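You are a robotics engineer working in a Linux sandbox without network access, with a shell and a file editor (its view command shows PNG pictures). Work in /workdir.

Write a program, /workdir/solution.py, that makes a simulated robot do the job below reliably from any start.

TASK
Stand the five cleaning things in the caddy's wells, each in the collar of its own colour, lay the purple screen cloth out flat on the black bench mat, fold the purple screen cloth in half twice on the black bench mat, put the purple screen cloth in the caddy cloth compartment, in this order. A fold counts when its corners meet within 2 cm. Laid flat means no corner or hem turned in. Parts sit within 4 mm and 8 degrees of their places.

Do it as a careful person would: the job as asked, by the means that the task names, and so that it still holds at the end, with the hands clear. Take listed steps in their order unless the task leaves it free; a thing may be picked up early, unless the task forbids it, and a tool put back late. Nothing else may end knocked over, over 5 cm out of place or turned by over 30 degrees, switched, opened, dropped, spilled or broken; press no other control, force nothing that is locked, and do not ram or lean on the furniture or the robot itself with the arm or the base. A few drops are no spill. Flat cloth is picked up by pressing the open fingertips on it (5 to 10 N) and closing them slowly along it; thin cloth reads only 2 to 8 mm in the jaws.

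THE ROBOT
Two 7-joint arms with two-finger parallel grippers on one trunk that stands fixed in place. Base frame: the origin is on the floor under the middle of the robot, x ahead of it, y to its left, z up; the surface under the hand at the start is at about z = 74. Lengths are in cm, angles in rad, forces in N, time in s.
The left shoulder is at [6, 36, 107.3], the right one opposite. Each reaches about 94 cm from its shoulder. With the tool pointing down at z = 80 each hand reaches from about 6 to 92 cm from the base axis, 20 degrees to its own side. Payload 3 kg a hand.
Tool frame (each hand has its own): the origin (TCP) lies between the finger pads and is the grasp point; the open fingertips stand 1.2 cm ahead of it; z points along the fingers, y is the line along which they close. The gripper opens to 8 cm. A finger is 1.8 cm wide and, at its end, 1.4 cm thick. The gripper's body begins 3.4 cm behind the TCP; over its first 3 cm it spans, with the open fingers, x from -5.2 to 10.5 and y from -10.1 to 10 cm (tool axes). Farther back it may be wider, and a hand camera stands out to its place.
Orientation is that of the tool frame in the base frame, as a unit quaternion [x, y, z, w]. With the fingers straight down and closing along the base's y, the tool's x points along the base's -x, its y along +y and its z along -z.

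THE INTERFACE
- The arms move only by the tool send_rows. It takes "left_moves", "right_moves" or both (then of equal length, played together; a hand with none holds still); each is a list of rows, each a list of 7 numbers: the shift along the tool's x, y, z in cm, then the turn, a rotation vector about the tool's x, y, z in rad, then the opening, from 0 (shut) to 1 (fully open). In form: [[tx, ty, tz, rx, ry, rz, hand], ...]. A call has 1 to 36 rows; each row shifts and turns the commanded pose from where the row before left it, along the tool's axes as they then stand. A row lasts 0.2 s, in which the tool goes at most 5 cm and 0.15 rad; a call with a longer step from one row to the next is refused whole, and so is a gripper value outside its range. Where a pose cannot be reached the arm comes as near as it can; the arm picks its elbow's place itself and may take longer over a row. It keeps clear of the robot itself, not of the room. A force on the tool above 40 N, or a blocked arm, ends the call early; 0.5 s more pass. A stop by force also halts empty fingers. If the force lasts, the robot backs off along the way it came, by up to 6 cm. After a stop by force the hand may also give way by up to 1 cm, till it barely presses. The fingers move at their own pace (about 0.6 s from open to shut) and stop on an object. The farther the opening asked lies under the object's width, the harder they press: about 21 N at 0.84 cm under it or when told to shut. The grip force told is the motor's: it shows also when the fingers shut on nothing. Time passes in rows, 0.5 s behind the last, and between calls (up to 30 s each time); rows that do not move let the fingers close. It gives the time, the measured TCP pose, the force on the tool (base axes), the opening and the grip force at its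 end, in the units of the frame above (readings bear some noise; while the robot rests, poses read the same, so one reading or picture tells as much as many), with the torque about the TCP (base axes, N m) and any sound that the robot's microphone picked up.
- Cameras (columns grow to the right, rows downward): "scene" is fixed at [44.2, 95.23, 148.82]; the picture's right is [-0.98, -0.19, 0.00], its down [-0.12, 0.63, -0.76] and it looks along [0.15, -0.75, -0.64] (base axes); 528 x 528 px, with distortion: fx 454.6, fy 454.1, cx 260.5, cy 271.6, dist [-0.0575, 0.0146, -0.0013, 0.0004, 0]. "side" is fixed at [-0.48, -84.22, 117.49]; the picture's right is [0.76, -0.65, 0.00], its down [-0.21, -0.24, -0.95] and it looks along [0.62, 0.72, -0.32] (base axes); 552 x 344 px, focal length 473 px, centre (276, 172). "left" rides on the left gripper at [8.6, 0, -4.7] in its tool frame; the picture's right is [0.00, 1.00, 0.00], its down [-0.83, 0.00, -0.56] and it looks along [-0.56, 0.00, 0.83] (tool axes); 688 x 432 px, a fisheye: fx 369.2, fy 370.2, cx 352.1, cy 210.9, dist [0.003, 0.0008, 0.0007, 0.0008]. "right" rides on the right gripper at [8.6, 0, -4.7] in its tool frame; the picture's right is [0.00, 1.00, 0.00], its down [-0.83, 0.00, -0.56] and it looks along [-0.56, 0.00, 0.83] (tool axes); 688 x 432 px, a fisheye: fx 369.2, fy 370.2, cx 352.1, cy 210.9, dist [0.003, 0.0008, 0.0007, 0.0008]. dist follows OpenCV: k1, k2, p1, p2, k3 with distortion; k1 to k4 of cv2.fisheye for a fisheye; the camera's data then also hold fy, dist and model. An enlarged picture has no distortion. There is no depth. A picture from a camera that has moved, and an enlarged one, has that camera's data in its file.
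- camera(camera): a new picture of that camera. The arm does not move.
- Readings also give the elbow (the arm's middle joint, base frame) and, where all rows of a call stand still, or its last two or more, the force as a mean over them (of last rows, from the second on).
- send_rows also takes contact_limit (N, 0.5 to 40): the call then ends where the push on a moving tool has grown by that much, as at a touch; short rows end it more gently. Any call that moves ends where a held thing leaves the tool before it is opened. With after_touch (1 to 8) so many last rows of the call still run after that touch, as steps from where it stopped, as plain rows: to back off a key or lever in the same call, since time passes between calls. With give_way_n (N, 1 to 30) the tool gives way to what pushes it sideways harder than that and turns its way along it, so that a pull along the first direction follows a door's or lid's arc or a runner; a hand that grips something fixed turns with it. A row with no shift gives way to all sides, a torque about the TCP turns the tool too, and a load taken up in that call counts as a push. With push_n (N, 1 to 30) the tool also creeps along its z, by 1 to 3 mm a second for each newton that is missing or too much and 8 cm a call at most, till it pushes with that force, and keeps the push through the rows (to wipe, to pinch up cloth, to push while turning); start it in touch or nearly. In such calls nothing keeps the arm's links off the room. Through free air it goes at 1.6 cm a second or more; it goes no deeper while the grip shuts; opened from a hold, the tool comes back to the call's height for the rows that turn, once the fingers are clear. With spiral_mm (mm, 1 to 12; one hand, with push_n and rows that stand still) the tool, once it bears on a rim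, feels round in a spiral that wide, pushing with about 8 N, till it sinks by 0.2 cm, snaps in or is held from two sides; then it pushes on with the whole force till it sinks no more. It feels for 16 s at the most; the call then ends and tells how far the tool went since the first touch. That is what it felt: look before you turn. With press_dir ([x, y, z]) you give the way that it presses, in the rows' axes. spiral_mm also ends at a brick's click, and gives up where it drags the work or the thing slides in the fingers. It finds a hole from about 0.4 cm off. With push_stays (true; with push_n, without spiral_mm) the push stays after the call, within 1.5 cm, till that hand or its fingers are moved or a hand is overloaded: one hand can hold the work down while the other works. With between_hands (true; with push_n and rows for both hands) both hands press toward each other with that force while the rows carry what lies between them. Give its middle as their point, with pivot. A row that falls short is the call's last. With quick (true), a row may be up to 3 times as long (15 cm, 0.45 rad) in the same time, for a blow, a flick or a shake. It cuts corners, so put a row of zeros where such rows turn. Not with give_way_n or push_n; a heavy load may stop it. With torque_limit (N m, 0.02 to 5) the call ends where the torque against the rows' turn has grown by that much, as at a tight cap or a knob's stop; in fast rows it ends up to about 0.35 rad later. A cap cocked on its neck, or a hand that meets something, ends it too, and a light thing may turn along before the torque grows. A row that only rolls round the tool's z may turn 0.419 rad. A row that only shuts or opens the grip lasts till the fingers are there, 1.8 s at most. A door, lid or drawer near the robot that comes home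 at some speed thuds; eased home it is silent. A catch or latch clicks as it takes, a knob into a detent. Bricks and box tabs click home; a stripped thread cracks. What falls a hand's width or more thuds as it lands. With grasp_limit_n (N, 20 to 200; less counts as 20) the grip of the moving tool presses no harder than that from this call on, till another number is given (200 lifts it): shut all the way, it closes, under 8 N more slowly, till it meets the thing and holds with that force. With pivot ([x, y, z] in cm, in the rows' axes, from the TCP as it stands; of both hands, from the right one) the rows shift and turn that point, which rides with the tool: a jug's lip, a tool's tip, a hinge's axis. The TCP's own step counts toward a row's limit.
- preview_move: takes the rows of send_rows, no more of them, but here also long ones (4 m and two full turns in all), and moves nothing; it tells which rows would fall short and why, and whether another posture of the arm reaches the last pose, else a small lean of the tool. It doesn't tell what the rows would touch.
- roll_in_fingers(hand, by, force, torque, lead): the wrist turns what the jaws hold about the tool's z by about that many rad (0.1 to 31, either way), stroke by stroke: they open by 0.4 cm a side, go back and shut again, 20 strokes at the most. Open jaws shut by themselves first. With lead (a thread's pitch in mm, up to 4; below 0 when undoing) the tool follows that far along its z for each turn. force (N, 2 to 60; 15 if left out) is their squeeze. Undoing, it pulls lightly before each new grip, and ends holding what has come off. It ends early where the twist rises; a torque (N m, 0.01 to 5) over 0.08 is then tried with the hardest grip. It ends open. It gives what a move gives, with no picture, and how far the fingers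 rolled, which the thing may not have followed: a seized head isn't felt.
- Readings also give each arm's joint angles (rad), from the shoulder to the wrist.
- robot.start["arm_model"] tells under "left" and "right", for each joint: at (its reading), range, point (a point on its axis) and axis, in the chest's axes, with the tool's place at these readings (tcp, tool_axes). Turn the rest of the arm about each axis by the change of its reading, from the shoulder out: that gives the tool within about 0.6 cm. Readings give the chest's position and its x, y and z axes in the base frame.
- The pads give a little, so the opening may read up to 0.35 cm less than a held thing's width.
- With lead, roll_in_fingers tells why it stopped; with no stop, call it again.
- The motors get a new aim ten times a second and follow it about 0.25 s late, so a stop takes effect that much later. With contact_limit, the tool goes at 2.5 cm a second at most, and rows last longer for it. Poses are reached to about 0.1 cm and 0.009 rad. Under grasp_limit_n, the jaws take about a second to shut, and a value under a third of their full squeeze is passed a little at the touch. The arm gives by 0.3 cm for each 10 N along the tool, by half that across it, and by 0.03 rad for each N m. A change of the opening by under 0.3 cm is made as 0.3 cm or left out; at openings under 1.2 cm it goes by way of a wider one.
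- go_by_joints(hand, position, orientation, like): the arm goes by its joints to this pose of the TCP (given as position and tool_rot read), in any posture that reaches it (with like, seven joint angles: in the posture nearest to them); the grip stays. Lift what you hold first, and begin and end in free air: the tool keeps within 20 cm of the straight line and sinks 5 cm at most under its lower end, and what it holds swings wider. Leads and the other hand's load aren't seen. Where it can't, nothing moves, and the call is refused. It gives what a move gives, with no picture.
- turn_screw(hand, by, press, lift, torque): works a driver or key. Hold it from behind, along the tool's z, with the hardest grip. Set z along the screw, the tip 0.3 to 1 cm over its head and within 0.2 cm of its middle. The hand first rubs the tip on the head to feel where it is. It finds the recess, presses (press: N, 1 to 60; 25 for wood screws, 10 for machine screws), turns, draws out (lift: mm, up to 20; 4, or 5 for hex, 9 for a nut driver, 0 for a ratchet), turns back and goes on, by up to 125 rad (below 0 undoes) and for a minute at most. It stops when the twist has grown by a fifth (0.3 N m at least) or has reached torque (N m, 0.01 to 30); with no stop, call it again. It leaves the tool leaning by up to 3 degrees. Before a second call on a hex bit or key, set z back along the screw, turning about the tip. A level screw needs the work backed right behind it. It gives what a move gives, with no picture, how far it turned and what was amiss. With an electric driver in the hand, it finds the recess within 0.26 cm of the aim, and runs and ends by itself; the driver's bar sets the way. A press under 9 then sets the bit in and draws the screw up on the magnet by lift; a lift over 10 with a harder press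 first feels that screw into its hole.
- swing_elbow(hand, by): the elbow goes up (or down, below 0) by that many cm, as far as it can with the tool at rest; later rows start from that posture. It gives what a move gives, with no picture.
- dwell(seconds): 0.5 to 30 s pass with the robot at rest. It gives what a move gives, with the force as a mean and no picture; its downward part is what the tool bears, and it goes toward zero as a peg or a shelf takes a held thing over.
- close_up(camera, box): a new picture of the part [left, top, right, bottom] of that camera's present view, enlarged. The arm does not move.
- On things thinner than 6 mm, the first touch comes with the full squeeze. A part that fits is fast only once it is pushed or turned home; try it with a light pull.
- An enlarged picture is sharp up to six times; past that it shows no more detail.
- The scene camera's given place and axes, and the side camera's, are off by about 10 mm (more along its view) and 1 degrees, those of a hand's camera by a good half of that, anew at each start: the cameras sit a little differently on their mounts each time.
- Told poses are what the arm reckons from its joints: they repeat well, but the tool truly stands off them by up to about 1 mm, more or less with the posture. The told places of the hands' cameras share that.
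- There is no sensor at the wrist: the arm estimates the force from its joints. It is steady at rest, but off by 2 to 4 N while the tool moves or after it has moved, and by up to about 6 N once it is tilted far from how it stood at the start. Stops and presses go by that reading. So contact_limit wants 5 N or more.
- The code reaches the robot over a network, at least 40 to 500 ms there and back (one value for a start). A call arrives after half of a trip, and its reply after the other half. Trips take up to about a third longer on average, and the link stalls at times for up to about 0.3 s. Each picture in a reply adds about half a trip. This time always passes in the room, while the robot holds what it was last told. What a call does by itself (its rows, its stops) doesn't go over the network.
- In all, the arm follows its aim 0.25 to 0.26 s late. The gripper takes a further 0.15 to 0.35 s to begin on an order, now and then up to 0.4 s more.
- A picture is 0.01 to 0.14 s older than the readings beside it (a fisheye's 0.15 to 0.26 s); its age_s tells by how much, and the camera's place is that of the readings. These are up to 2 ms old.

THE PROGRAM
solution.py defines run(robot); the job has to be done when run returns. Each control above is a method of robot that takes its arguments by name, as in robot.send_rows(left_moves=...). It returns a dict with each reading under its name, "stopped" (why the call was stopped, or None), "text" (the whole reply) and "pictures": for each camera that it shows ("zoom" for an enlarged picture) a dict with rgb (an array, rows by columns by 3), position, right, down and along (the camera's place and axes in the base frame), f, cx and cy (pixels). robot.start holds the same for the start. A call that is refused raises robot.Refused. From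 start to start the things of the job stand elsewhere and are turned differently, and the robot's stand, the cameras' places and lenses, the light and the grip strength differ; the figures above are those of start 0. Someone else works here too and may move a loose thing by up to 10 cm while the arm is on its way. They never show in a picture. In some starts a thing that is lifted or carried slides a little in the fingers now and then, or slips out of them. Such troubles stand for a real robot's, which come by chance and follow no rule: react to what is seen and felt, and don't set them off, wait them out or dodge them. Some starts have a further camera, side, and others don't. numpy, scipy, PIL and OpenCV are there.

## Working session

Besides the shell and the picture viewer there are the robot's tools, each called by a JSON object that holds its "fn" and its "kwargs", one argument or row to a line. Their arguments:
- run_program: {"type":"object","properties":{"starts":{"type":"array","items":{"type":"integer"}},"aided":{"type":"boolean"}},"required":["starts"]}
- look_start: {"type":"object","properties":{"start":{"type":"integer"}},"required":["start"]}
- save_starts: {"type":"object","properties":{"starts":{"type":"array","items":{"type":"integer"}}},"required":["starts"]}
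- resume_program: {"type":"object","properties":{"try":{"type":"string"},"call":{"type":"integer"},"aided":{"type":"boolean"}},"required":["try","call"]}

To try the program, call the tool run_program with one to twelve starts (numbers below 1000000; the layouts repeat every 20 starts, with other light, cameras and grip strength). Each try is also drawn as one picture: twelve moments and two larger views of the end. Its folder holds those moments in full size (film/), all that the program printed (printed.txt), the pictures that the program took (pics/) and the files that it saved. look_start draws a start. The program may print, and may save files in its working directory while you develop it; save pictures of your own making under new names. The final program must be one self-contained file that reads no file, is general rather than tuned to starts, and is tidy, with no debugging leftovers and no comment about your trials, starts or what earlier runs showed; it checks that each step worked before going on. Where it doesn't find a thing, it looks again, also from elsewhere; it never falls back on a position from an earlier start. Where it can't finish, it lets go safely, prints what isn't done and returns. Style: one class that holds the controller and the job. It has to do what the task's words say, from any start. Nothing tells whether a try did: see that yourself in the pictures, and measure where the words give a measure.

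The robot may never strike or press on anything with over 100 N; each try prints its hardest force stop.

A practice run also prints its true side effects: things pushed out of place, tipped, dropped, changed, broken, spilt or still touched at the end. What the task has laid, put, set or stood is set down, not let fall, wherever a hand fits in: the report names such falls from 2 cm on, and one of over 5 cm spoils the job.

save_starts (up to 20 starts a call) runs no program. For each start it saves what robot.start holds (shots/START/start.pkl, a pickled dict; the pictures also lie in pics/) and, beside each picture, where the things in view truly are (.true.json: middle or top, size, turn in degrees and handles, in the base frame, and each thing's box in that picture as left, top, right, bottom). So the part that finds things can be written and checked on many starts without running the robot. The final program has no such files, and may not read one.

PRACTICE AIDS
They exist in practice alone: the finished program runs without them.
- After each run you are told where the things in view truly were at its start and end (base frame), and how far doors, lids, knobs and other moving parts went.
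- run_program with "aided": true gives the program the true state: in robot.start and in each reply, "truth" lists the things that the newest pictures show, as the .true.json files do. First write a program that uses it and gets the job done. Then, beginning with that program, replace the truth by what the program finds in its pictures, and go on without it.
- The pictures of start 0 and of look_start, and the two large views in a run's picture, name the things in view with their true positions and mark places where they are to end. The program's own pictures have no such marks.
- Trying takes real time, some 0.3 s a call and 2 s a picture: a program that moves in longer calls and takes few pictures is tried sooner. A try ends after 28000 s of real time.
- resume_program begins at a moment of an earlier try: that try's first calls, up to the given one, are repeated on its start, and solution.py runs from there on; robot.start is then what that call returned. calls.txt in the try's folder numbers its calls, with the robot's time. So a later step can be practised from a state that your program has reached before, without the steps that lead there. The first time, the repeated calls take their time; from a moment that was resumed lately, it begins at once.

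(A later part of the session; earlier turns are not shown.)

```bash
cd /workdir && cat src/30_camera.py src/40_things.py
```

```text
    # ------------------------------------------------------------------ cameras

    def view(self, camera, picture):
        axes = Rotation.from_matrix(np.array([picture["right"], picture["down"], picture["along"]]).T).as_matrix()
        return SimpleNamespace(
            camera=camera, rgb=np.asarray(picture["rgb"]), origin=np.array(picture["position"], float), axes=axes,
            focal=np.array([picture["f"], picture.get("fy", picture["f"])], float),
            centre=np.array([picture["cx"], picture["cy"]], float),
            gap=self.state.get(camera + "_grip_width"), model=picture.get("model"), dist=np.array(picture.get("dist", [0.0] * 5), float))

    def look(self, camera):
        return self.view(camera, self.call("camera", camera=camera)["pictures"][camera])

    def camera_pose(self, view, mount=None):
        """Place and axes of a view's camera, with the error of its mount taken out."""
        mount = self.mount.get(view.camera, np.zeros(6)) if mount is None else mount
        return view.origin + view.axes @ mount[:3], view.axes @ Rotation.from_rotvec(mount[3:]).as_matrix()

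    def project(self, view, points, mount=None):
        origin, axes = self.camera_pose(view, mount)
        local = (np.asarray(points, float) - origin) @ axes
        off_axis = np.maximum(np.hypot(local[..., 0], local[..., 1]), 1e-9)
        if view.model == "fisheye":
            angle = np.arctan2(off_axis, local[..., 2])
            radius = angle * np.polyval([*view.dist[3::-1], 1.0], angle ** 2)
        else:
            radius = np.minimum(off_axis / np.maximum(local[..., 2], 1e-3), 3.0)
            radius = radius * np.polyval([view.dist[1], view.dist[0], 1.0], radius ** 2)
        return local[..., :2] * (radius / off_axis)[..., None] * view.focal + view.centre

    def rays(self, view, pixels):
        flat = (np.asarray(pixels, float) - view.centre) / view.focal
        radius = np.maximum(np.linalg.norm(flat, axis=-1), 1e-9)
        terms = view.dist[3::-1] if view.model == "fisheye" else view.dist[1::-1]
        true = radius
        for _ in range(5):
            true = radius / np.polyval([*terms, 1.0], true ** 2)
        angle = true if view.model == "fisheye" else np.arctan(true)
        local = np.concatenate([flat * (np.sin(angle) / radius)[..., None], np.cos(angle)[..., None]], -1)
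        return local @ self.camera_pose(view)[1].T

    def on_level(self, view, pixels, height=BENCH):
        """Where the pixels' rays meet a level plane."""
        origin, rays = self.camera_pose(view)[0], self.rays(view, pixels)
        return origin + rays * ((height - origin[2]) / np.minimum(rays[..., 2:], -1e-3))

    @staticmethod
    def in_picture(view, pixels, margin=2):
        size = np.array(view.rgb.shape[1::-1])
        return np.all((pixels >= margin) & (pixels <= size - 1 - margin), axis=-1)

    @staticmethod
    def sample(image, pixels):
        pixels = np.asarray(pixels, float)
        return ndimage.map_coordinates(image, [pixels[..., 1], pixels[..., 0]], order=1, mode="nearest")

    def clear_of_fingers(self, view, pixels):
        """Pixels that lie in the picture and outside the part of it that the fingers may fill."""
        across, down = np.moveaxis((pixels - view.centre) / view.focal, -1, 0)
        beyond = np.abs(across) - np.arctan(view.gap / 20) + 0.1
        fingers = (down > 0.34 - 0.0175 * view.gap) & (beyond > 0) & (beyond < 0.55)
        return self.in_picture(view, pixels) & ~fingers

    def from_above(self, view, image, low, high, cell, height=BENCH):
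        """The image as a map of a level plane (rows along x, columns along y) and the part of it seen."""
        x, y = np.meshgrid(np.arange(low[0], high[0], cell), np.arange(low[1], high[1], cell), indexing="ij")
        pixels = self.project(view, np.stack([x, y, np.full_like(x, height)], -1)).astype(np.float32)
        return cv2.remap(image, pixels, None, cv2.INTER_LINEAR), self.clear_of_fingers(view, pixels)

    @staticmethod
    def grey(view):
        return view.rgb.astype(np.float32).mean(axis=2)

    # ------------------------------------------------------------------ the mat and the cameras' mounts

    def find_mat(self, views):
        """Middle and turn of the dark rectangle with a light border; also how well it matches."""
        low, high, cell = np.array([15.0, -70.0]), np.array([115.0, 70.0]), 0.5
        total = count = 0.0
        for view in views:
            level, seen = self.from_above(view, np.log(self.grey(view) + 10), low, high, cell)
            total, count = total + level * seen, count + seen
        seen = (count > 0).astype(np.float32)
        level = (total / np.maximum(count, 1)).astype(np.float32)
        best = (-np.inf, None)
        span = np.arange(-76, 77) * cell
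        for turn in range(-12, 13, 3):
            along = self.heading(turn)
            local = [np.add.outer(span * along[0], span * along[1]), np.add.outer(-span * along[1], span * along[0])]
            score = 0.0
            for axis, sign in EDGES:
                beyond = sign * local[axis] - MAT[axis] / 2
                beside = np.abs(local[1 - axis]) < MAT[1 - axis] / 2
                means, shares = [], []
                for middle in (1.2, -1.2):
                    band = ((np.abs(beyond - middle) < 1.1) & beside).astype(np.float32)
                    share, light = (cv2.filter2D(m, -1, band / band.sum(), borderType=cv2.BORDER_CONSTANT)
                                    for m in (seen, level))
                    means.append(light / np.maximum(share, 1e-3))
                    shares.append(np.clip(3 * share, 0, 1))
                score = score + np.minimum(*shares) * (np.tanh(1.5 * (means[0] - means[1])) - 0.25)
            cell_index = np.unravel_index(score.argmax(), score.shape)
            if score[cell_index] > best[0]:
                best = (score[cell_index], np.array([*(low + np.array(cell_index) * cell), turn]))
        return best[1], best[0]

    def mat_edges(self, view, reach):
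        """Pixels on the mat's outline, found within reach (cm) of where it is expected, and their edges."""
        grey = cv2.GaussianBlur(self.grey(view), (0, 0), 0.8)
        found, edges = [], []
        for edge, (axis, sign) in enumerate(EDGES):
            local = np.zeros((2, 50, 41))
            local[axis] = sign * (MAT[axis] / 2 + np.linspace(-reach, reach, 41))
            local[1 - axis] = np.linspace(-1, 1, 50)[:, None] * (MAT[1 - axis] / 2 - 2)
            pixels = self.project(view, np.dstack([self.on_mat(*local), np.full((50, 41), BENCH)]))
            for line, profile in zip(pixels, self.sample(grey, pixels)):
                dark, light = profile[:5].mean(), profile[-5:].mean()
                rising = np.flatnonzero(np.diff((profile > (dark + light) / 2).astype(int)))
                if len(rising) == 1 and light > 1.5 * dark and self.clear_of_fingers(view, line).all():
                    k = rising[0]
                    share = ((dark + light) / 2 - profile[k]) / (profile[k + 1] - profile[k])
                    found.append(line[k] + share * (line[k + 1] - line[k]))
                    edges.append(edge)
        return np.reshape(found, (-1, 2)), np.array(edges, int)

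    def fit_mounts(self, views):
        """Fit the mat's place and both cameras' mounts to the mat's outline in all views."""
        prior = np.array([0.5, 0.5, 0.5, 0.012, 0.012, 0.012] * 2)

        def misfit(values):
            self.mat = values[:3]
            self.mount = {"left": values[4:10], "right": values[10:16]}
            along = self.heading(self.mat[2])
            normals = np.array([-along, along, [along[1], -along[0]], [-along[1], along[0]]])
            parts = [values[4:] / prior * 0.3]
            for view, (pixels, edges) in zip(views, outlines):
                points = self.on_level(view, pixels)
                beyond = np.sum((points[:, :2] - self.mat[:2]) * normals[edges], 1) - MAT[edges // 2] / 2 - values[3]
                parts.append(beyond * 300 / np.linalg.norm(points - view.origin, axis=1))
            return np.concatenate(parts)

        values = np.concatenate([self.mat, [0.0], self.mount["left"], self.mount["right"]])
        for reach in (2.5, 1.2, 0.8):
            outlines = [self.mat_edges(view, reach) for view in views]
            values = least_squares(misfit, values, loss="soft_l1", x_scale=np.r_[1, 1, 1, 1, prior]).x
        errors = misfit(values)[12:]
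        return float(np.median(np.abs(errors))) if len(errors) > 100 else np.inf

    def survey(self):
        """Find the mat, then calibrate both hand cameras on its outline from several poses."""
        for x, y, z, pitch in ((52, 20, 108, -15), (46, 22, 118, -8), (58, 26, 116, -15)):
            self.move(rest=1, **{h: [([x, SIDE[h] * y, z], (0, pitch), 1.0)] for h in HANDS})
            views = [self.look(h) for h in HANDS]
            self.mat, match = self.find_mat(views)
            if match > 1.0 and self.fit_mounts(views) < 0.6:
                break
        else:
            raise Unfinished("the bench mat was not found")
        for x, y, z, yaw, pitch in ((-14, 22, 95, 45, -20), (-12, 20, 93, -50, -25), (-14, 23, 92, 0, -45),
                                    (-8, 22, 97, -10, 10)):
            self.move(rest=1, **{h: [([*self.on_mat(x, SIDE[h] * y), z], (SIDE[h] * yaw, pitch))]
                                 for h in HANDS})
            views += [self.look(h) for h in HANDS]
        if self.fit_mounts(views) > 0.6:
            raise Unfinished("the hand cameras could not be calibrated")
        grid = self.at_height(self.on_mat(*np.meshgrid(np.linspace(-20, 20, 30), np.linspace(-26, 26, 30))), BENCH)
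        for view in views[:2]:
            pixels = self.project(view, grid)
            columns, rows = pixels[self.clear_of_fingers(view, pixels)].astype(int).T
            neutral = np.median(view.rgb[rows, columns], axis=0)
            self.balance[view.camera] = neutral.mean() / neutral
        return views

    # ------------------------------------------------------------------ seeing the five things

    def balanced(self, view):
        return (view.rgb * (self.balance.get(view.camera, np.ones(3)) / 255)).astype(np.float32)

    def coloured(self, view, colour):
        """Mask of the pixels that have this colour."""
        hue, strength, light = cv2.split(cv2.cvtColor(cv2.GaussianBlur(self.balanced(view), (0, 0), 0.9),
                                                      cv2.COLOR_RGB2HSV))
        mask = (np.abs(self.wrap(hue - colour.hue)) < colour.spread) & (strength > colour.pale)
        return (mask & (strength * light > 0.035)).astype(np.uint8)

    def tint(self, view, colour):
        """How much of this colour each pixel holds; zero for any grey."""
        weights = np.cos(np.radians(colour.hue - np.array([0, 120, 240])))
        return cv2.GaussianBlur(self.balanced(view) @ weights.astype(np.float32), (0, 0), 0.8)

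    def outline(self, view, thing, foot, axis, beyond=0.0):
        """Points on the outline of a thing's coloured part as the camera sees it, moved outward by beyond."""
        levels, radii = np.array(thing.shape).T
        eye = self.camera_pose(view)[0] - foot
        eye_level = eye @ axis
        near = self.unit(eye - eye_level * axis)
        distance = max(eye @ near, 1e-3)
        side = np.linspace(0.4, thing.painted - 0.4 - thing.label[1] + thing.label[0], 14)
        side = side + (side > thing.label[0]) * (thing.label[1] - thing.label[0])
        slope = (np.interp(side + 0.05, levels, radii) - np.interp(side - 0.05, levels, radii)) / 0.1
        graze = np.arccos(np.clip((np.interp(side, levels, radii) + slope * (eye_level - side)) / distance, -0.9, 0.9))
        arc = np.linspace(-0.9, 0.9, 15) * graze[0]
        height = np.concatenate([side, side, np.full(15, thing.heel), np.full(9, thing.painted)])
        angle = np.concatenate([graze, -graze, arc if eye_level > 0 else np.pi + arc, np.linspace(-0.9, 0.9, 9)])
        outward = np.outer(np.cos(angle), near) + np.outer(np.sin(angle), np.cross(axis, near))
        points = foot + np.outer(height, axis) + np.interp(height, levels, radii)[:, None] * outward
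        tangent = np.vstack([np.tile(axis, (28, 1)), np.cross(axis, outward[28:])])
        normal = self.unit(np.cross(tangent, points - foot - eye))
        away = np.vstack([outward[:28], 0.3 * outward[28:43] - axis, np.tile(axis, (9, 1))])
        return points + beyond * normal * np.sign(np.sum(normal * away, 1))[:, None]

    def trace(self, view, tint, thing, foot, axis, reach):
        """Where the colour ends near each outline point: pixels, normals (per cm) and whether found."""
        middle = self.project(view, self.outline(view, thing, foot, axis))
        normal = (self.project(view, self.outline(view, thing, foot, axis, 0.1)) - middle) / 0.1
        scale = np.maximum(np.linalg.norm(normal, axis=1), 1.0)
        reach = np.maximum(reach, 3.0 / scale)
        offsets = np.outer(reach, np.linspace(-1, 1, 25))
        lines = middle[:, None] + offsets[..., None] * normal[:, None]
        profile = self.sample(tint, lines)
        inner, outer = profile[:, :4].mean(1), profile[:, -4:].mean(1)
        share = np.clip((profile - outer[:, None]) / np.maximum(inner - outer, 1e-3)[:, None], 0, 1)
        edge = ((share[:, 1:] + share[:, :-1]).mean(1) - 1) * reach
        found = (inner - outer > 0.04) & (outer < 0.45 * inner) & self.in_picture(view, lines).all(1)
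        return middle + edge[:, None] * normal, normal / scale[:, None] ** 2, found

    def fit_pose(self, views, thing, pose_of, values, stiffness, reaches=(0.5, 0.3, 0.2)):
        """Fit the values of pose_of(values) -> (foot, axis) to the colour's edges; also the share that agrees."""
        tints = [self.tint(view, thing) for view in views]
        start = values = np.array(values, float)

        def misfit(trial):
            parts = [np.sum((self.project(view, self.outline(view, thing, *pose_of(trial))) - pixels) * normal, 1)[found]
                     for view, (pixels, normal, found) in zip(views, traces)]
            return np.concatenate([(trial - start) * stiffness, *parts])

        for reach in reaches:
            traces = [self.trace(view, tint, thing, *pose_of(values), reach) for view, tint in zip(views, tints)]
            values = least_squares(misfit, values, loss="cauchy", f_scale=reach / 5, max_nfev=25).x
        return values, np.sum(np.abs(misfit(values)[len(start):]) < 0.1) / (52 * len(views))

    def resting(self, thing, values):
        """Foot and axis of a thing that stands at (x, y), or lies with its foot at (x, y) toward a heading,
        perhaps raised by a fourth value on whatever is under it."""
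        floor = WELL_FLOOR if self.within(self.caddy, values, CADDY / 2) else BENCH
        if len(values) == 2:
            return self.at_height(values, floor), UP
        rise = (max(radius for _, radius in thing.shape) - thing.shape[0][1]) / 5.5
        return self.at_height(values, floor + thing.shape[0][1] + sum(values[3:])), self.unit([*self.heading(values[2]), rise])

    def capless(self, view, thing, foot, axis):
        """From 0, where a lying thing shows its cap at the end that is taken for its top, to 2, where the other end has it."""
        toward = self.camera_pose(view)[0] - foot
        crest = foot + 0.6 * np.interp(thing.painted + 0.5, *np.array(thing.shape).T) * self.unit(toward - toward @ axis * axis)
        beyond = np.array([0.35, 0.55, 0.75])
        ends = self.project(view, crest + np.multiply.outer([thing.painted + beyond, thing.heel - beyond], axis))
        top, bottom = np.log(self.sample(view.rgb.min(2), ends) + 10.0).mean(1)
        return 1 - np.tanh(thing.cap * (top - bottom))

    def on_bench(self, point):
        """Whether a point lies on the part of the bench that is worked on, and not behind the leaflet."""
        x, y = self.placed([0, 0, -self.mat[2]], *(point[:2] - self.mat[:2]))
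        ahead, beside = self.placed([0, 0, -self.caddy[2]], *(point[:2] - self.caddy[:2]))
        return abs(x) < 33 and -57 < y < 68 and not (ahead > WELL_ROW + 5 and abs(beside) < 24)

    def find_thing(self, view, name, near=None):
        """The best match of a thing in a view, standing or lying, or None; near is where it may still stand."""
        thing = THINGS[name]
        mask = self.coloured(view, thing)
        collar = self.well(thing) + (thing.collar + 0.6) * self.heading(np.arange(0, 360, 20)).T
        cv2.fillPoly(mask, [self.project(view, self.at_height(collar, COLLAR_TOP)).round().astype(np.int32)], 0)
        soft = cv2.GaussianBlur(mask.astype(np.float32), (0, 0), 1.0)
        shifts = self.at_height(np.stack(np.meshgrid(*[np.arange(-2.4, 2.5, 0.3)] * 2), -1).reshape(-1, 1, 2), 0.0)

        def shifted(guess):
            foot, axis = self.resting(thing, guess)
            inner, outer = (self.sample(soft, self.project(view, shifts + self.outline(view, thing, foot, axis, beyond))).mean(1)
                            for beyond in (-0.3, 0.3))
            shift = shifts[np.argmax(inner - outer), 0]
            doubt = 0.15 * self.capless(view, thing, foot + shift, axis) if len(guess) > 2 else 0.0
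            return np.max(inner - outer) - doubt, np.r_[guess[:2] + shift[:2], guess[2:]]

        guesses = [] if near is None else [shifted(near[:2])]
        _, _, stats, middles = cv2.connectedComponentsWithStats(cv2.dilate(mask, np.ones((5, 5), np.uint8)))
        for k in 1 + np.argsort(-stats[1:, cv2.CC_STAT_AREA])[:6]:
            upright, lying = (self.on_level(view, middles[k], BENCH + h) for h in (thing.painted / 2, 1.5))
            size = stats[k, cv2.CC_STAT_AREA] * (np.linalg.norm(upright - view.origin) / view.focal[0]) ** 2
            if self.on_bench(upright) and 1.5 < size < 110:
                turned = sorted((shifted(np.r_[lying[:2] - self.heading(a) * thing.painted / 2, a]) for a in range(0, 360, 12)),
                                key=lambda guess: -guess[0])
                guesses += [shifted(upright[:2]), *turned[:2], (turned[0][0], np.r_[turned[0][1], 0.0])]
        best = None
        for contrast, guess in guesses:
            if contrast > 0.28:
                values, agree = self.fit_pose([view], thing, lambda v: self.resting(thing, v), guess,
                                              np.array([0.02, 0.02, 0.002, 0.02])[:len(guess)])
                score = (agree + contrast) / 2 + 0.1 * (3 - len(guess))
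                if score > (best.score if best else 0.48) and -0.5 < sum(values[3:]) < 6:
                    foot, axis = self.resting(thing, values)
                    best = SimpleNamespace(foot=foot, axis=axis, standing=len(guess) == 2, score=score)
        return best

    # ------------------------------------------------------------------ seeing the caddy

    def well(self, thing, caddy=None):
        return self.placed(self.caddy if caddy is None else caddy, WELL_ROW, thing.well)

    def find_caddy(self, view):
        """Place the caddy by its five coloured collars; returns whether they were seen."""
        cell, low, high = 0.15, self.on_mat(-12, 18), self.on_mat(26, 68)
        maps = []
        for thing in THINGS.values():
            mask, seen = self.from_above(view, self.coloured(view, thing).astype(np.float32), low, high, cell, COLLAR_TOP)
            span = np.hypot(*np.meshgrid(*[np.arange(-20, 21) * cell] * 2)) - thing.collar
            ring, outside = np.abs(span) < 0.14, np.abs(span - 0.45) < 0.14
            maps.append(cv2.filter2D(mask * seen, -1, (ring / ring.sum() - outside / outside.sum()).astype(np.float32)))
        best = (0.0, None)
        for turn in np.arange(-30.0, 30.1, 1.5):
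            offsets = [self.placed([0, 0, turn], 0.0, thing.well) / cell for thing in THINGS.values()]
            score = sum(ndimage.shift(m, -np.round(offset), order=0) for m, offset in zip(maps, offsets))
            index = np.unravel_index(score.argmax(), score.shape)
            if score[index] > best[0]:
                best = (score[index], np.array([*(low + np.array(index) * cell - WELL_ROW * self.heading(turn)), turn]))
        if best[0] < 0.9:
            return False
        self.caddy = best[1]
        return self.fit_caddy(view, 1e-3) or len(self.stocked) > 2

    def fit_caddy(self, view, stiffness=0.3):
        """Refine the caddy's place on what shows of its collars; returns whether enough of them did."""
        caddy, things = self.caddy, list(THINGS.values())
        tints = [self.tint(view, thing) * cv2.dilate(self.coloured(view, thing), np.ones((7, 7), np.uint8))
                 for thing in things]
        spokes, offsets = self.heading(np.arange(0, 360, 10)).T, np.linspace(-0.42, 0.42, 15)

        def misfit(trial):
            return np.concatenate([np.linalg.norm(points - self.well(thing, trial), axis=1) - thing.collar
                                   for thing, points in zip(things, ridges)] + [[1e-3, 1e-3, stiffness] * (trial - self.caddy)])

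        for _ in range(3):
            ridges = []
            for thing, tint in zip(things, tints):
                lines = self.well(thing, caddy) + spokes[:, None] * (thing.collar + offsets)[:, None]
                pixels = self.project(view, self.at_height(lines, COLLAR_TOP))
                profile = self.sample(tint, pixels)
                peak = profile.max(1)
                good = (peak > 0.08) & (profile[:, [0, -1]].max(1) < 0.4 * peak) & self.in_picture(view, pixels).all(1)
                weight = np.maximum(profile - 0.5 * peak[:, None], 0)[good]
                ridges.append(np.einsum("ij,ijk->ik", weight / weight.sum(1, keepdims=True), lines[good]))
            caddy = least_squares(misfit, caddy, loss="cauchy", f_scale=0.06).x
        if np.sum(np.abs(misfit(caddy)[:-3]) < 0.1) < 12:
            return False
        self.caddy = caddy
        return True


    def seated(self, view, thing):
        """Whether the mouth of a thing's well is filled by its colour or by its light label."""
        span = np.linspace(-0.45, 0.45, 7) * thing.collar
        mouth, deck = (self.project(view, self.at_height(self.placed(self.caddy, *np.meshgrid(x, thing.well + span)), COLLAR_TOP))
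                       for x in (WELL_ROW + span, [WELL_ROW - 2.5]))
        light = [np.mean(self.sample(self.grey(view), pixels)) for pixels in (mouth, deck)]
        return np.mean(self.sample(self.coloured(view, thing), mouth)) + light[0] / light[1] > 0.6 * thing.collar
```

```bash
cd /workdir && cat src/50_stock.py
```

```text
    # ------------------------------------------------------------------ keeping clear

    def surface(self, thing, foot, axis):
        """Points on the surface of a thing."""
        levels, radii = np.array(thing.shape).T
        heights = np.linspace(0, levels[-1], 9)
        across = self.unit(np.cross(axis, [0.6, 0.8, 0.1]))
        ring = self.heading(np.arange(0, 360, 45)).T @ [across, np.cross(axis, across)]
        return (foot + heights[:, None, None] * axis + np.interp(heights, levels, radii)[:, None, None] * ring).reshape(-1, 3)

    def fixtures(self):
        """Points on the wall, on the caddy's rim and on the leaflet that leans behind it."""
        y, z = (a.ravel() for a in np.meshgrid(np.arange(-60.0, 70.0, 2.0), np.arange(0.0, 28.0, 2.0)))
        wall = np.column_stack([self.on_mat(np.full_like(y, WALL), y), BENCH + z])
        near = np.abs(y) < 36
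        leaflet = np.column_stack([self.placed(self.caddy, WELL_ROW + 4.9 + 0.5 * z[near], y[near]), BENCH + z[near]])
        span = np.linspace(-0.5, 0.5, 26)
        rim = [self.placed(self.caddy, *(CADDY * np.column_stack(np.broadcast_arrays(x, y))).T)
               for x, y in ((span, -0.5), (span, 0.5), (-0.5, span), (0.5, span), (0.28, span))]
        return np.vstack([wall, leaflet, self.at_height(np.vstack(rim), COLLAR_TOP)])

    def neighbours(self, name):
        return {other: self.surface(THINGS[other], seen.foot, seen.axis) for other, seen in self.seen.items() if other != name}

    def clearance(self, position, stance, gap, points):
        """Distance from the points, and from the bench, to a hand whose fingers stand gap apart."""
        axes = self.tool(*stance)
        local = (points - position) @ axes
        boxes = (([-5.2, -10.1, -25.0], [10.5, 10.1, -3.4]), ([-0.9, -gap / 2 - 1.5, -3.4], [0.9, gap / 2 + 1.5, TIP]))
        beyond = [np.maximum(low - local, local - high) for low, high in np.array(boxes)]
        distance = min(np.min(np.linalg.norm(np.maximum(b, 0), axis=1) + np.minimum(b.max(1), 0), initial=50) for b in beyond)
        return min(distance, position[2] - self.hang(stance) - BENCH)

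    def hang(self, stance):
        """How far the gripper's body reaches below the TCP."""
        corners = np.array([[x, y, -3.4] for x in (-5.2, 10.5) for y in (-10.1, 10.1)])
        return -(corners @ self.tool(*stance)[2]).min()

    def grip(self, hand, thing, found, stance):
        """The TCP's place for holding a thing, and the thing's width there. It is held near its top, but by
        its middle where it lies and the hand is upright."""
        if found.standing:
            return found.foot + thing.grip[HANDS.index(hand)] * UP, thing.width
        length, (upright, lean) = thing.shape[-1][0], self.heading(abs(stance[1]))
        level = min(thing.grip[0], length - 1.2) if lean else length / 2
        point = found.foot + level * found.axis
        low = found.foot[2] - thing.shape[0][1] + TIP * upright + 0.9 * lean + 0.25 - point[2]
        width = thing.width if lean else 2 * np.interp(level, *np.array(thing.shape).T)
        return point - self.tool(*stance)[:, 2] * max(low, 0.0) / upright, width

    def stances(self, hand, thing, found):
        """The stances in which a hand might take a thing, each with how awkward it is."""
        if found.standing:
            return [((yaw, pitch), pitch / 25 + abs(yaw) / 400) for pitch in (8, 20, 32, 44) for yaw in range(-90, 91, 15)]
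        middle, heading = self.azimuth(hand, found.foot) - SIDE[hand] * 45, self.bearing(found.axis)
        yaws = [self.easy_yaw(hand, found.foot, heading + turn) for turn in (0, 180)]
        stances = [((yaw, 0), 2 + abs(yaw - middle) / 200) for yaw in yaws]
        ends = found.foot + np.outer([-1.0, thing.painted + 1.0], found.axis)
        plain = self.within(self.mat, ends, MAT / 2).all() and found.foot[2] < BENCH + thing.shape[0][1] + 0.2
        return stances + [((yaws[0], -42), 0.0)] * bool(plain and -135 < SIDE[hand] * (yaws[0] - middle) < 105)

    def grasps(self, hand, name, found):
        """Stances for taking a thing, best first, each with the thing that is in its way or None."""
        others, fixed = self.neighbours(name), self.fixtures()
        options = []
        for stance, awkward in self.stances(hand, THINGS[name], found):
            position, width = self.grip(hand, THINGS[name], found, stance)
            room = {key: self.clearance(position, stance, width + 2.4, points)
                    for key, points in (*others.items(), ("fixtures", fixed))}
            tightest = min(room, key=room.get)
            if self.reaches(hand, position, stance, 1.0) and (room["fixtures"] > 0.5 or stance[1] == 0):
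                cloth = self.clearance(position, stance, width + 2.4, self.heap)
                merit = min(room[tightest], 1.2) + 0.15 * min(cloth, 1.0) - awkward + 5 * (room[tightest] > 0.4)
                options.append((merit, stance, tightest if room[tightest] < 0.4 and tightest in others else None))
        return [option[1:] for option in sorted(options, key=lambda option: -option[0])]

    def free_spot(self, held, pitch):
        """The place on the mat, within reach of both hands, that is farthest from everything else.
        A hand that leans far forward can only do so at some distance from its shoulder."""
        taken = np.vstack([self.fixtures(), self.heap, *self.neighbours(held.name).values()])[:, :2]
        spots = np.array([self.on_mat(x, y) for x in np.arange(-14.0, 9.0, 2.0) for y in np.arange(-22.0, 22.0, 2.0)])
        spots = spots[(np.abs(spots[:, 1]) < 15) & (spots[:, 0] > 44) & (spots[:, 0] < 72)]
        spots = spots[np.linalg.norm(spots - self.shoulder[held.hand][:2], axis=1) > (68 if pitch > 30 else 0)]
        room = np.linalg.norm(spots[:, None] - taken, axis=2).min(1)
        return self.at_height(spots[np.argmax(np.minimum(room, 13) + 0.05 * spots[:, 1] - 0.06 * np.abs(spots[:, 0] - self.mat[0] + 8))], BENCH)

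    # ------------------------------------------------------------------ finding, taking and setting down

    def scan(self, hand):
        """Take a picture and note the things that it shows well."""
        view = self.look(hand)
        for name in THINGS:
            found = None if name in self.stocked else self.find_thing(view, name, self.last_place.get(name))
            if found and (name not in self.seen or found.score > 0.75):
                self.seen[name] = found
        return view

    def note_heap(self, view):
        """Keep a rough dome over the crumpled cloth, to stay clear of it."""
        low, cell = self.on_mat(-30, -62), 1.0
        mask, seen = self.from_above(view, self.coloured(view, PURPLE), low, low + [60, 124], cell, BENCH + 3)
        depth = ndimage.distance_transform_edt(ndimage.binary_fill_holes(mask * seen)) * cell
        if np.count_nonzero(depth) > 60:
            self.heap = np.column_stack([low + np.argwhere(depth) * cell, BENCH + np.minimum(2.5 + 1.5 * depth[depth > 0], 9.5)])

    def outlooks(self, near):
        """Poses from which the hands' cameras see the whole bench, those nearest to a point first."""
        poses = [(hand, np.array([*self.on_mat(x, SIDE[hand] * y), 98.0]), (SIDE[hand] * yaw, 0)) for hand in HANDS
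                 for x, y, yaw in ((-16, 30, 75), (-22, 42, 0), (-6, 44, 0), (2, 24, 50), (-14, 50, -60),
                                   (-20, 10, 0), (-4, 14, 0), (-10, 12, -60))]
        poses = [pose for pose in poses if self.reaches(*pose)]
        return sorted(poses, key=lambda pose: np.linalg.norm(pose[1][:2] + 9 * self.heading(pose[2][0]) - near[:2]))

    def look_out(self, hand, position, stance):
        self.use(hand)
        self.travel(hand, position, stance, 1.0)
        self.note_heap(self.scan(hand))

    def search(self, name, near):
        """Look over the bench until a thing is found."""
        for outlook in self.outlooks(near):
            if name not in self.seen:
                self.look_out(*outlook)
        self.check(name in self.seen, f"the {name} was not found")

    def pick(self, hand, name, stance):
        """Grip a thing where it is seen to be. Returns its foot and axis in the tool's axes, or None."""
        thing, expected = THINGS[name], self.seen.pop(name)
        position, width = self.grip(hand, thing, expected, stance)
        opening, level = (width + 2.4) / 8, 87.0 + max(self.hang(stance), TIP)
        back = (level - position[2]) * np.tan(np.radians(max(stance[1], 0))) * self.heading(stance[0])
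        self.use(hand)
        self.travel(hand, self.at_height(position[:2] - back, level), stance, opening)
        self.scan(hand)
        found = self.seen.get(name)
        if not found or found.axis @ expected.axis < 0.9 or np.linalg.norm(found.foot - expected.foot) > 1.5:
            return None
        if not found.standing:
            stance = (stance[0] + self.wrap(self.bearing(found.axis) - stance[0], 180), stance[1])
        position = self.grip(hand, thing, found, stance)[0]
        top = self.at_height(position, self.surface(thing, found.foot, found.axis)[:, 2].max() + TIP + 1.0)
        stopped = (self.move(step=2.0, **{hand: [(self.at_height(position, level), stance), (top,)]})
                   or self.go(hand, position, stance, step=0.5, rest=1, options={"contact_limit": 8}))
        if found.standing:
            found = self.find_thing(self.look(hand), name, found.foot)
        if not stopped and found and found.standing == expected.standing:
            goal = self.grip(hand, thing, found, stance)[0]
            if np.linalg.norm(goal - position) < 0.9 and self.settle(hand, goal, stance):
                self.move(**{hand: [(None, None, (width + 0.8) / 8), (None, None, 0.0)]}, rest=4)
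                if abs(self.width(hand) - width) < max(0.5, 0.3 * width):
                    axes = self.orientation(hand)
                    return SimpleNamespace(name=name, hand=hand, foot=(found.foot - self.position(hand)) @ axes, axis=found.axis @ axes)
        self.let_go(hand, opening)
        return None

    def let_go(self, hand, opening):
        """Open the fingers a little and lift the hand straight off."""
        self.held = None
        self.move(**{hand: [(None, None, opening)]}, rest=3)
        self.go(hand, self.at_height(self.position(hand), 87.0 + max(self.hang(self.stance(hand)), TIP)), step=1.5)

    def holding(self, hand, held):
        return self.opening[hand] == 0 and self.width(hand) > 0.4 * THINGS[held.name].width

    def check_grip(self, hand, held, view):
        """Measure anew how a thing sits in the fingers; returns whether it was seen there."""
        axes, position = self.orientation(hand), self.position(hand)

        def pose_of(values):
            turn = Rotation.from_rotvec([values[3], values[4], 0.0])
            return position + axes @ (turn.apply(held.foot) + values[:3]), axes @ turn.apply(held.axis)

        values, agree = self.fit_pose([view], THINGS[held.name], pose_of, np.zeros(5), np.array([0.3, 0.5, 0.1, 5.0, 1.0]),
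                                      (0.8, 0.5, 0.3, 0.2))
        if agree > 0.4:
            foot, axis = pose_of(values)
            held.foot, held.axis = (foot - position) @ axes, axis @ axes
        return agree > 0.4

    def hand_for(self, held, foot, stance):
        """Where the TCP has to be for the held thing's foot to be at this point."""
        return foot - self.tool(*stance) @ held.foot

    def carry(self, hand, held, route, stance):
        """Carry a thing along a route, no higher than is needed; returns whether it is still held."""
        thing, start, first = THINGS[held.name], self.position(hand), self.stance(hand)
        foot = self.foot_of(hand, held)
        points = np.vstack([self.fixtures(), self.heap, *self.neighbours(held.name).values()])
        corners = np.array([foot, *route])[:, :2]
        way = np.vstack([np.linspace(a, b, 16) for a, b in zip(corners, corners[1:])])
        close = np.linalg.norm(points[:, None, :2] - way, axis=2).min(1) < max(r for _, r in thing.shape) + 1.5
        level = max(route[-1][2], np.max(points[close, 2], initial=BENCH) + 1.2)
        stances = [*np.linspace(first, [*stance, 0.0][:3], 16), *[stance] * (len(way) - 16)]
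        while level < 86 and min(self.clearance(self.hand_for(held, self.at_height(spot, level), s), s, thing.width, points)
                                 for spot, s in zip(way[1:], stances[1:])) < 0.8:
            level += 1.0
        path = [(self.hand_for(held, self.at_height(spot, level), stance), stance) for spot in route]
        stopped = (self.go(hand, start + (level - foot[2]) * UP, step=1.0)
                   or self.move(step=2.5, turn=6.0, rest=1, **{hand: [*path, (self.hand_for(held, route[-1], stance),)]}))
        return not stopped and self.holding(hand, held)

    def lower(self, hand, held, level, step):
        """Lower the held thing's foot to a level or until it touches; returns the height that it reached."""
        for limit in (6, 8):
            height = self.foot_of(hand, held)[2]
            if height > level + 0.75 and not self.go(hand, self.position(hand) - (height - level) * UP, step=step,
                                                     options={"contact_limit": limit}):
                break
        return self.foot_of(hand, held)[2]

    def foot_of(self, hand, held):
        return self.position(hand) + self.orientation(hand) @ held.foot

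    def turn(self, hand, held):
        """Lift a thing that lay. A leaning hand turns it upright; an upright hand turns its top to the robot, for a leaning one."""
        (yaw, pitch, _), heading = self.stance(hand), self.bearing(self.orientation(hand) @ held.axis)
        pitch = pitch + 90 if pitch < -20 else 0
        spot = self.at_height(self.free_spot(held, pitch), 97.0)
        stance = (0 if pitch else self.easy_yaw(hand, spot, yaw + 180 - heading), pitch)
        if not self.go(hand, self.at_height(self.position(hand), 97.0), step=1.2):
            self.go(hand, spot, stance, step=2.5, turn=6.0, rest=1)
        if pitch:
            self.check_grip(hand, held, self.look(hand))

    def set_down(self, hand, held):
        """Stand the held thing on a free part of the mat, or lay it there where it is held level."""
        thing, stance, axis = THINGS[held.name], self.stance(hand), self.orientation(hand) @ held.axis
        goal = SimpleNamespace(foot=self.free_spot(held, stance[1]), axis=UP, standing=axis[2] > 0.7)
        if goal.standing:
            pitch = np.degrees(np.arctan2(-held.axis[0], -held.axis[2]))
            while self.hang((0, pitch)) > -held.foot @ held.axis - 0.4 and pitch > 36:
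                pitch -= 1
            stance = (next((s[0] for s, _ in self.grasps(hand, held.name, goal) if abs(s[1] - pitch) < 9), 0), pitch)
        else:
            goal.axis, goal.foot = axis, self.at_height(goal.foot - axis * thing.shape[-1][0] / 2, BENCH + thing.shape[0][1])
        if self.carry(hand, held, [goal.foot + 1.5 * UP], stance):
            if goal.standing:
                self.check_grip(hand, held, self.look(hand))
            self.lower(hand, held, goal.foot[2] - 0.4, 0.2)
        goal.foot = self.at_height(self.foot_of(hand, held), goal.foot[2])
        self.seen[held.name] = goal
        self.let_go(hand, (self.width(hand) + 1.6) / 8)

    # ------------------------------------------------------------------ stocking the caddy

    def insert(self, held):
        """Stand the thing that the left hand holds in its well; returns whether it went in."""
        thing, stance = THINGS[held.name], (self.caddy[2], self.stance("left")[1])
        hover = COLLAR_TOP + 0.9
        route = [self.at_height(self.placed(self.caddy, WELL_ROW - back, thing.well), hover) for back in (7.0, 0.0)]
        if not self.carry("left", held, route, stance):
            return False
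        for nudge in ((0, 0), (0.2, 0), (-0.2, 0), (0, 0.2), (0, -0.2)):
            view = self.look("left")
            if not self.fit_caddy(view) or not self.check_grip("left", held, view):
                return False
            goal = self.at_height(self.well(thing) + nudge, COLLAR_TOP + 0.4)
            self.settle("left", self.hand_for(held, goal, stance), stance)
            if (self.lower("left", held, COLLAR_TOP - 0.8, 0.1) < COLLAR_TOP - 0.55
                    and self.lower("left", held, WELL_FLOOR - 0.3, 0.2) < WELL_FLOOR + 0.8):
                self.let_go("left", (self.width("left") + 0.7) / 8)
                return self.seated(self.look("left"), thing)
            self.go("left", self.hand_for(held, self.at_height(goal, hover), stance), step=0.5, rest=1)
        return False

    def locate_caddy(self):
        """Find the caddy beside the mat and note which things stand in their wells."""
        self.use("left")
        for x, y, z in ((3, 42.5, 92), (0, 36, 94), (-4, 48, 94), (-8, 42.5, 96)):
            self.travel("left", np.array([*self.on_mat(x, y), z]), (0, 5), 1.0)
            view = self.look("left")
            if self.find_caddy(view):
                break
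        else:
            raise Unfinished("the caddy was not found")
        for name in list(self.stocked):
            self.seen[name].foot = self.at_height(self.well(THINGS[name]), WELL_FLOOR)
            if not self.seated(view, THINGS[name]):
                self.stocked.remove(name)
                del self.seen[name]

    def advance(self, name, shift=False):
        """Do the next thing that brings a thing nearer to its well, or (shift) only out of the way."""
        self.search(name, self.last_place.get(name, self.mat))
        found = self.seen[name]
        self.last_place[name] = found.foot
        hand = "left" if found.foot[1] > -18 else "right"
        options = self.grasps(hand, name, found)
        self.check(options, f"the {name} is out of reach")
        blocker = options[0][1]
        if blocker and blocker not in self.stocked and not shift:
            return self.advance(blocker, True)
        stances = [stance for stance, other in options if other == blocker]
        stance = stances[self.misses // 2 % len(stances)]
        held = self.held = self.pick(hand, name, stance)
        self.misses = 0 if held else self.misses + 1
        if not held:
            return
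        direct = found.standing and hand == "left" and not shift and stance[1] < 25
        if direct and self.insert(held):
            self.stocked.append(name)
            self.seen[name] = SimpleNamespace(foot=self.at_height(self.well(THINGS[name]), WELL_FLOOR), axis=UP, standing=True)
            return
        if not found.standing:
            self.turn(hand, held)
        if self.holding(hand, held):
            self.set_down(hand, held)
        else:
            self.last_place[name] = self.foot_of(hand, held)
            self.let_go(hand, 0.5)
        if direct:
            self.locate_caddy()

    def find_things(self):
        self.locate_caddy()
        for side in SIDE.values():
            self.look_out(*self.outlooks(self.on_mat(-20, 42 * side))[0])
        for name in THINGS:
            self.search(name, self.mat)

    def stock_caddy(self):
        for _ in range(40):
            missing = [name for name in THINGS if name not in self.stocked]
            if not missing:
                return
            self.advance(missing[0])
        raise Unfinished("not all things could be stood in their wells")
```

```bash
cd /workdir && cat src/60_clothsee.py
```

```text
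    # ------------------------------------------------------------------ seeing the cloth

    def cloth_shape(self, views, height=BENCH + 0.1):
        """The cloth's outline on the bench, counter-clockwise and evenly spaced, or None."""
        low = self.on_mat(-32, -62)
        cloth = clear = False
        for view in views:
            mask, seen = self.from_above(view, self.coloured(view, PURPLE).astype(np.float32), low, low + [64, 130], CELL, height)
            cloth, clear = cloth | (seen & (mask > 0.5)), clear | (seen & (mask <= 0.5))
        mask = ndimage.binary_opening(ndimage.binary_closing(cloth & ~clear, iterations=2))
        contours, _ = cv2.findContours(mask.astype(np.uint8), cv2.RETR_EXTERNAL, cv2.CHAIN_APPROX_NONE)
        contour = max(contours, key=cv2.contourArea, default=None)
        if contour is None or cv2.contourArea(contour) * CELL ** 2 < 6:
            return None
        cells = contour[:, 0, ::-1]
        points = ndimage.gaussian_filter1d(low + cells * CELL, 1.2, axis=0, mode="wrap")
        if cv2.contourArea(points.astype(np.float32), oriented=True) < 0:
            points, cells = points[::-1], cells[::-1]
        sure = ~ndimage.binary_dilation(~(cloth | clear), iterations=3)[tuple(cells.T)]
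        run = np.r_[0, np.cumsum(np.linalg.norm(np.diff(points, axis=0), axis=1))]
        even = np.arange(0, run[-1], CELL)
        points = np.column_stack([np.interp(even, run, column) for column in points.T])
        shape = SimpleNamespace(points=points, sure=np.interp(even, run, sure) > 0.99,
                                area=cv2.contourArea(contour) * CELL ** 2, middle=low + np.argwhere(mask).mean(0) * CELL)
        shape.corners = self.corners(shape)
        return shape

    def corners(self, shape):
        """The outline's pointed places, each with its two edges and how far it is from a flat right angle."""
        points, reach = shape.points, int(2.5 / CELL)
        before, after = points - np.roll(points, reach, 0), np.roll(points, -reach, 0) - points
        turn = np.degrees(np.arctan2(before[:, 0] * after[:, 1] - before[:, 1] * after[:, 0], np.sum(before * after, 1)))
        found = []
        for k in np.flatnonzero((turn == ndimage.maximum_filter1d(turn, 2 * reach, mode="wrap")) & (turn > 35)):
            arcs = [(k + way * np.arange(int(0.7 / CELL), int(4.5 / CELL))) % len(points) for way in (1, -1)]
            if not shape.sure[np.r_[k, arcs[0][:12], arcs[1][:12]]].all():
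                continue
            middles = np.array([points[arc].mean(0) for arc in arcs])
            edges = np.array([np.linalg.svd(points[arc] - middle)[2][0] for arc, middle in zip(arcs, middles)])
            edges *= np.sign(np.sum(edges * (middles - points[k]), 1))[:, None]
            normals = edges[:, ::-1] * [-1, 1]
            angle = np.degrees(np.arccos(np.clip(edges[0] @ edges[1], -1, 1)))
            if not 15 < angle < 150:
                continue
            tip = np.linalg.solve(normals, np.sum(normals * middles, 1))
            waviness = max(np.std((points[arc] - middle) @ normal) for arc, middle, normal in zip(arcs, middles, normals))
            blunt = np.linalg.norm(points - tip, axis=1).min()
            found.append(SimpleNamespace(tip=tip if blunt < 0.6 else points[k], edges=edges, inward=self.unit(edges.sum(0)),
                                         angle=angle, index=k, flaw=abs(angle - 88) / 20 + waviness / 0.15 + blunt / 0.6))
        return found

    def rectangle(self, shape):
        """The least rectangle round an outline: its size and how much of it is filled; also the four
        points where the cloth's hems would meet, and how far the outline stays from each of them."""
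        box = cv2.boxPoints(cv2.minAreaRect(shape.points.astype(np.float32))).astype(float)
        ends = box[np.argsort(box @ self.heading(self.mat[2]))].reshape(2, 2, 2)
        corners = np.array([end[np.argsort(-end[:, 1])] for end in ends])
        depth, width = corners[1, 0] - corners[0, 0], corners[0, 0] - corners[0, 1]
        size = np.linalg.norm([depth, width], axis=1)
        tips = []
        for corner in corners.reshape(4, 2):
            ways = self.unit([depth, width])
            ways *= np.sign(ways @ (box.mean(0) - corner))[:, None]
            local = (shape.points - corner) @ ways.T
            hems = [local[(np.abs(local[:, 1 - k] - 5.5) < 2) & (local[:, k] < size[k] / 2), k] for k in (0, 1)]
            tips.append(corner + [np.median(hem) if len(hem) else 0.0 for hem in hems] @ ways)
        return SimpleNamespace(tips=np.array(tips), size=size, inward=self.unit(depth), leftward=self.unit(width),
                               middle=box.mean(0), filled=shape.area / size.prod(), shape=shape,
                               gaps=cdist(tips, shape.points).min(1))

    def side(self, box, way):
        """The middle of that side of a rectangle's cloth which faces a way."""
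        offsets = box.shape.points - box.middle
        return box.middle + way * np.median((offsets @ way)[(np.abs(offsets @ [-way[1], way[0]]) < 3.5) & (offsets @ way > 0)])

    def form(self, box, slack=0.0):
        """1, 2 or 3 where a rectangle is the cloth laid flat, neatly folded once or neatly folded twice; else 0."""
        for form, size, over, filled, gap in ((1, (CLOTH, CLOTH), 2.4, 0.945, 1.1),
                                              (2, (CLOTH / 2, CLOTH), 1.5, 0.935, 1.2),
                                              (3, (CLOTH / 2, CLOTH / 2), 2.3, 0.88, (1.8, 1.8, 2.6, 1.8))):
            excess = box.size - size
            if -0.5 < excess.min() and excess.max() < over and box.filled > filled - slack / 100 and np.all(box.gaps - slack < gap):
                return form
        return 0

    def hems(self, view, point, inward):
        """Where the lower and the upper hem of the folded cloth lie, measured inward from a point.
        The lower one is the cloth's outline; the upper one shows as a thin dark line."""
        depth, across = np.arange(-2.0, 4.5, 0.04), np.linspace(-1.4, 1.4, 15)
        pixels = self.project(view, self.at_height(self.placed([*point, self.bearing(inward)], *np.meshgrid(depth, across)), BENCH + 0.1))
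        tint = self.sample(self.tint(view, PURPLE), pixels).mean(0)
        lower = depth[np.argmax(tint > 0.3 * np.percentile(tint, 80))]
        groove = ndimage.gaussian_filter(np.log(self.sample(self.grey(view), pixels) + 5), (0.7, 1.8), order=(0, 2))
        lines = depth[np.argmax(groove * (np.abs(depth - lower - 1.6) < 1.3), axis=1)]
        upper = np.median(lines)
        return lower, upper if np.mean(np.abs(lines - upper) < 0.3) > 0.6 else lower

    def trailing(self, shape, direction):
        """The well formed corner that lies farthest in a direction, or else the outline's farthest point."""
        tip = shape.points[np.argmax(shape.points @ direction)]
        inward = self.bearing(shape.points[np.linalg.norm(shape.points - tip, axis=1) < 6].mean(0) - tip)
        blunt = SimpleNamespace(tip=tip, edges=self.heading(inward + np.array([-45, 45])).T, angle=90, flaw=3.5)
        corners = [c for c in shape.corners if c.tip @ direction > tip @ direction - 4 and c.angle < 125]
        return max([*corners, blunt], key=lambda c: c.tip @ direction - 2 * c.flaw)

    def hem_ends(self, shape):
        """Two clean corners with a whole hem between them, the one for the left hand first, or None."""
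        options = []
        for a, b in ((a, b) for a in shape.corners for b in shape.corners if max(a.flaw, b.flaw) < 2.0):
            way, line = self.unit(a.tip - b.tip), self.bearing(a.tip - b.tip)
            if (-2.4 < np.linalg.norm(a.tip - b.tip) - CLOTH < 1.5 and min(np.max(a.edges @ -way), np.max(b.edges @ way)) > 0.95
                    and -15 < line < 140 and self.can_pinch("left", a.tip) and self.can_pinch("right", b.tip)):
                options.append((a.flaw + b.flaw + abs(line - 90) / 60 + 1.5 * np.argmax(a.edges @ -way), (a, b)))
        return min(options, key=lambda option: option[0])[1] if options else None
```

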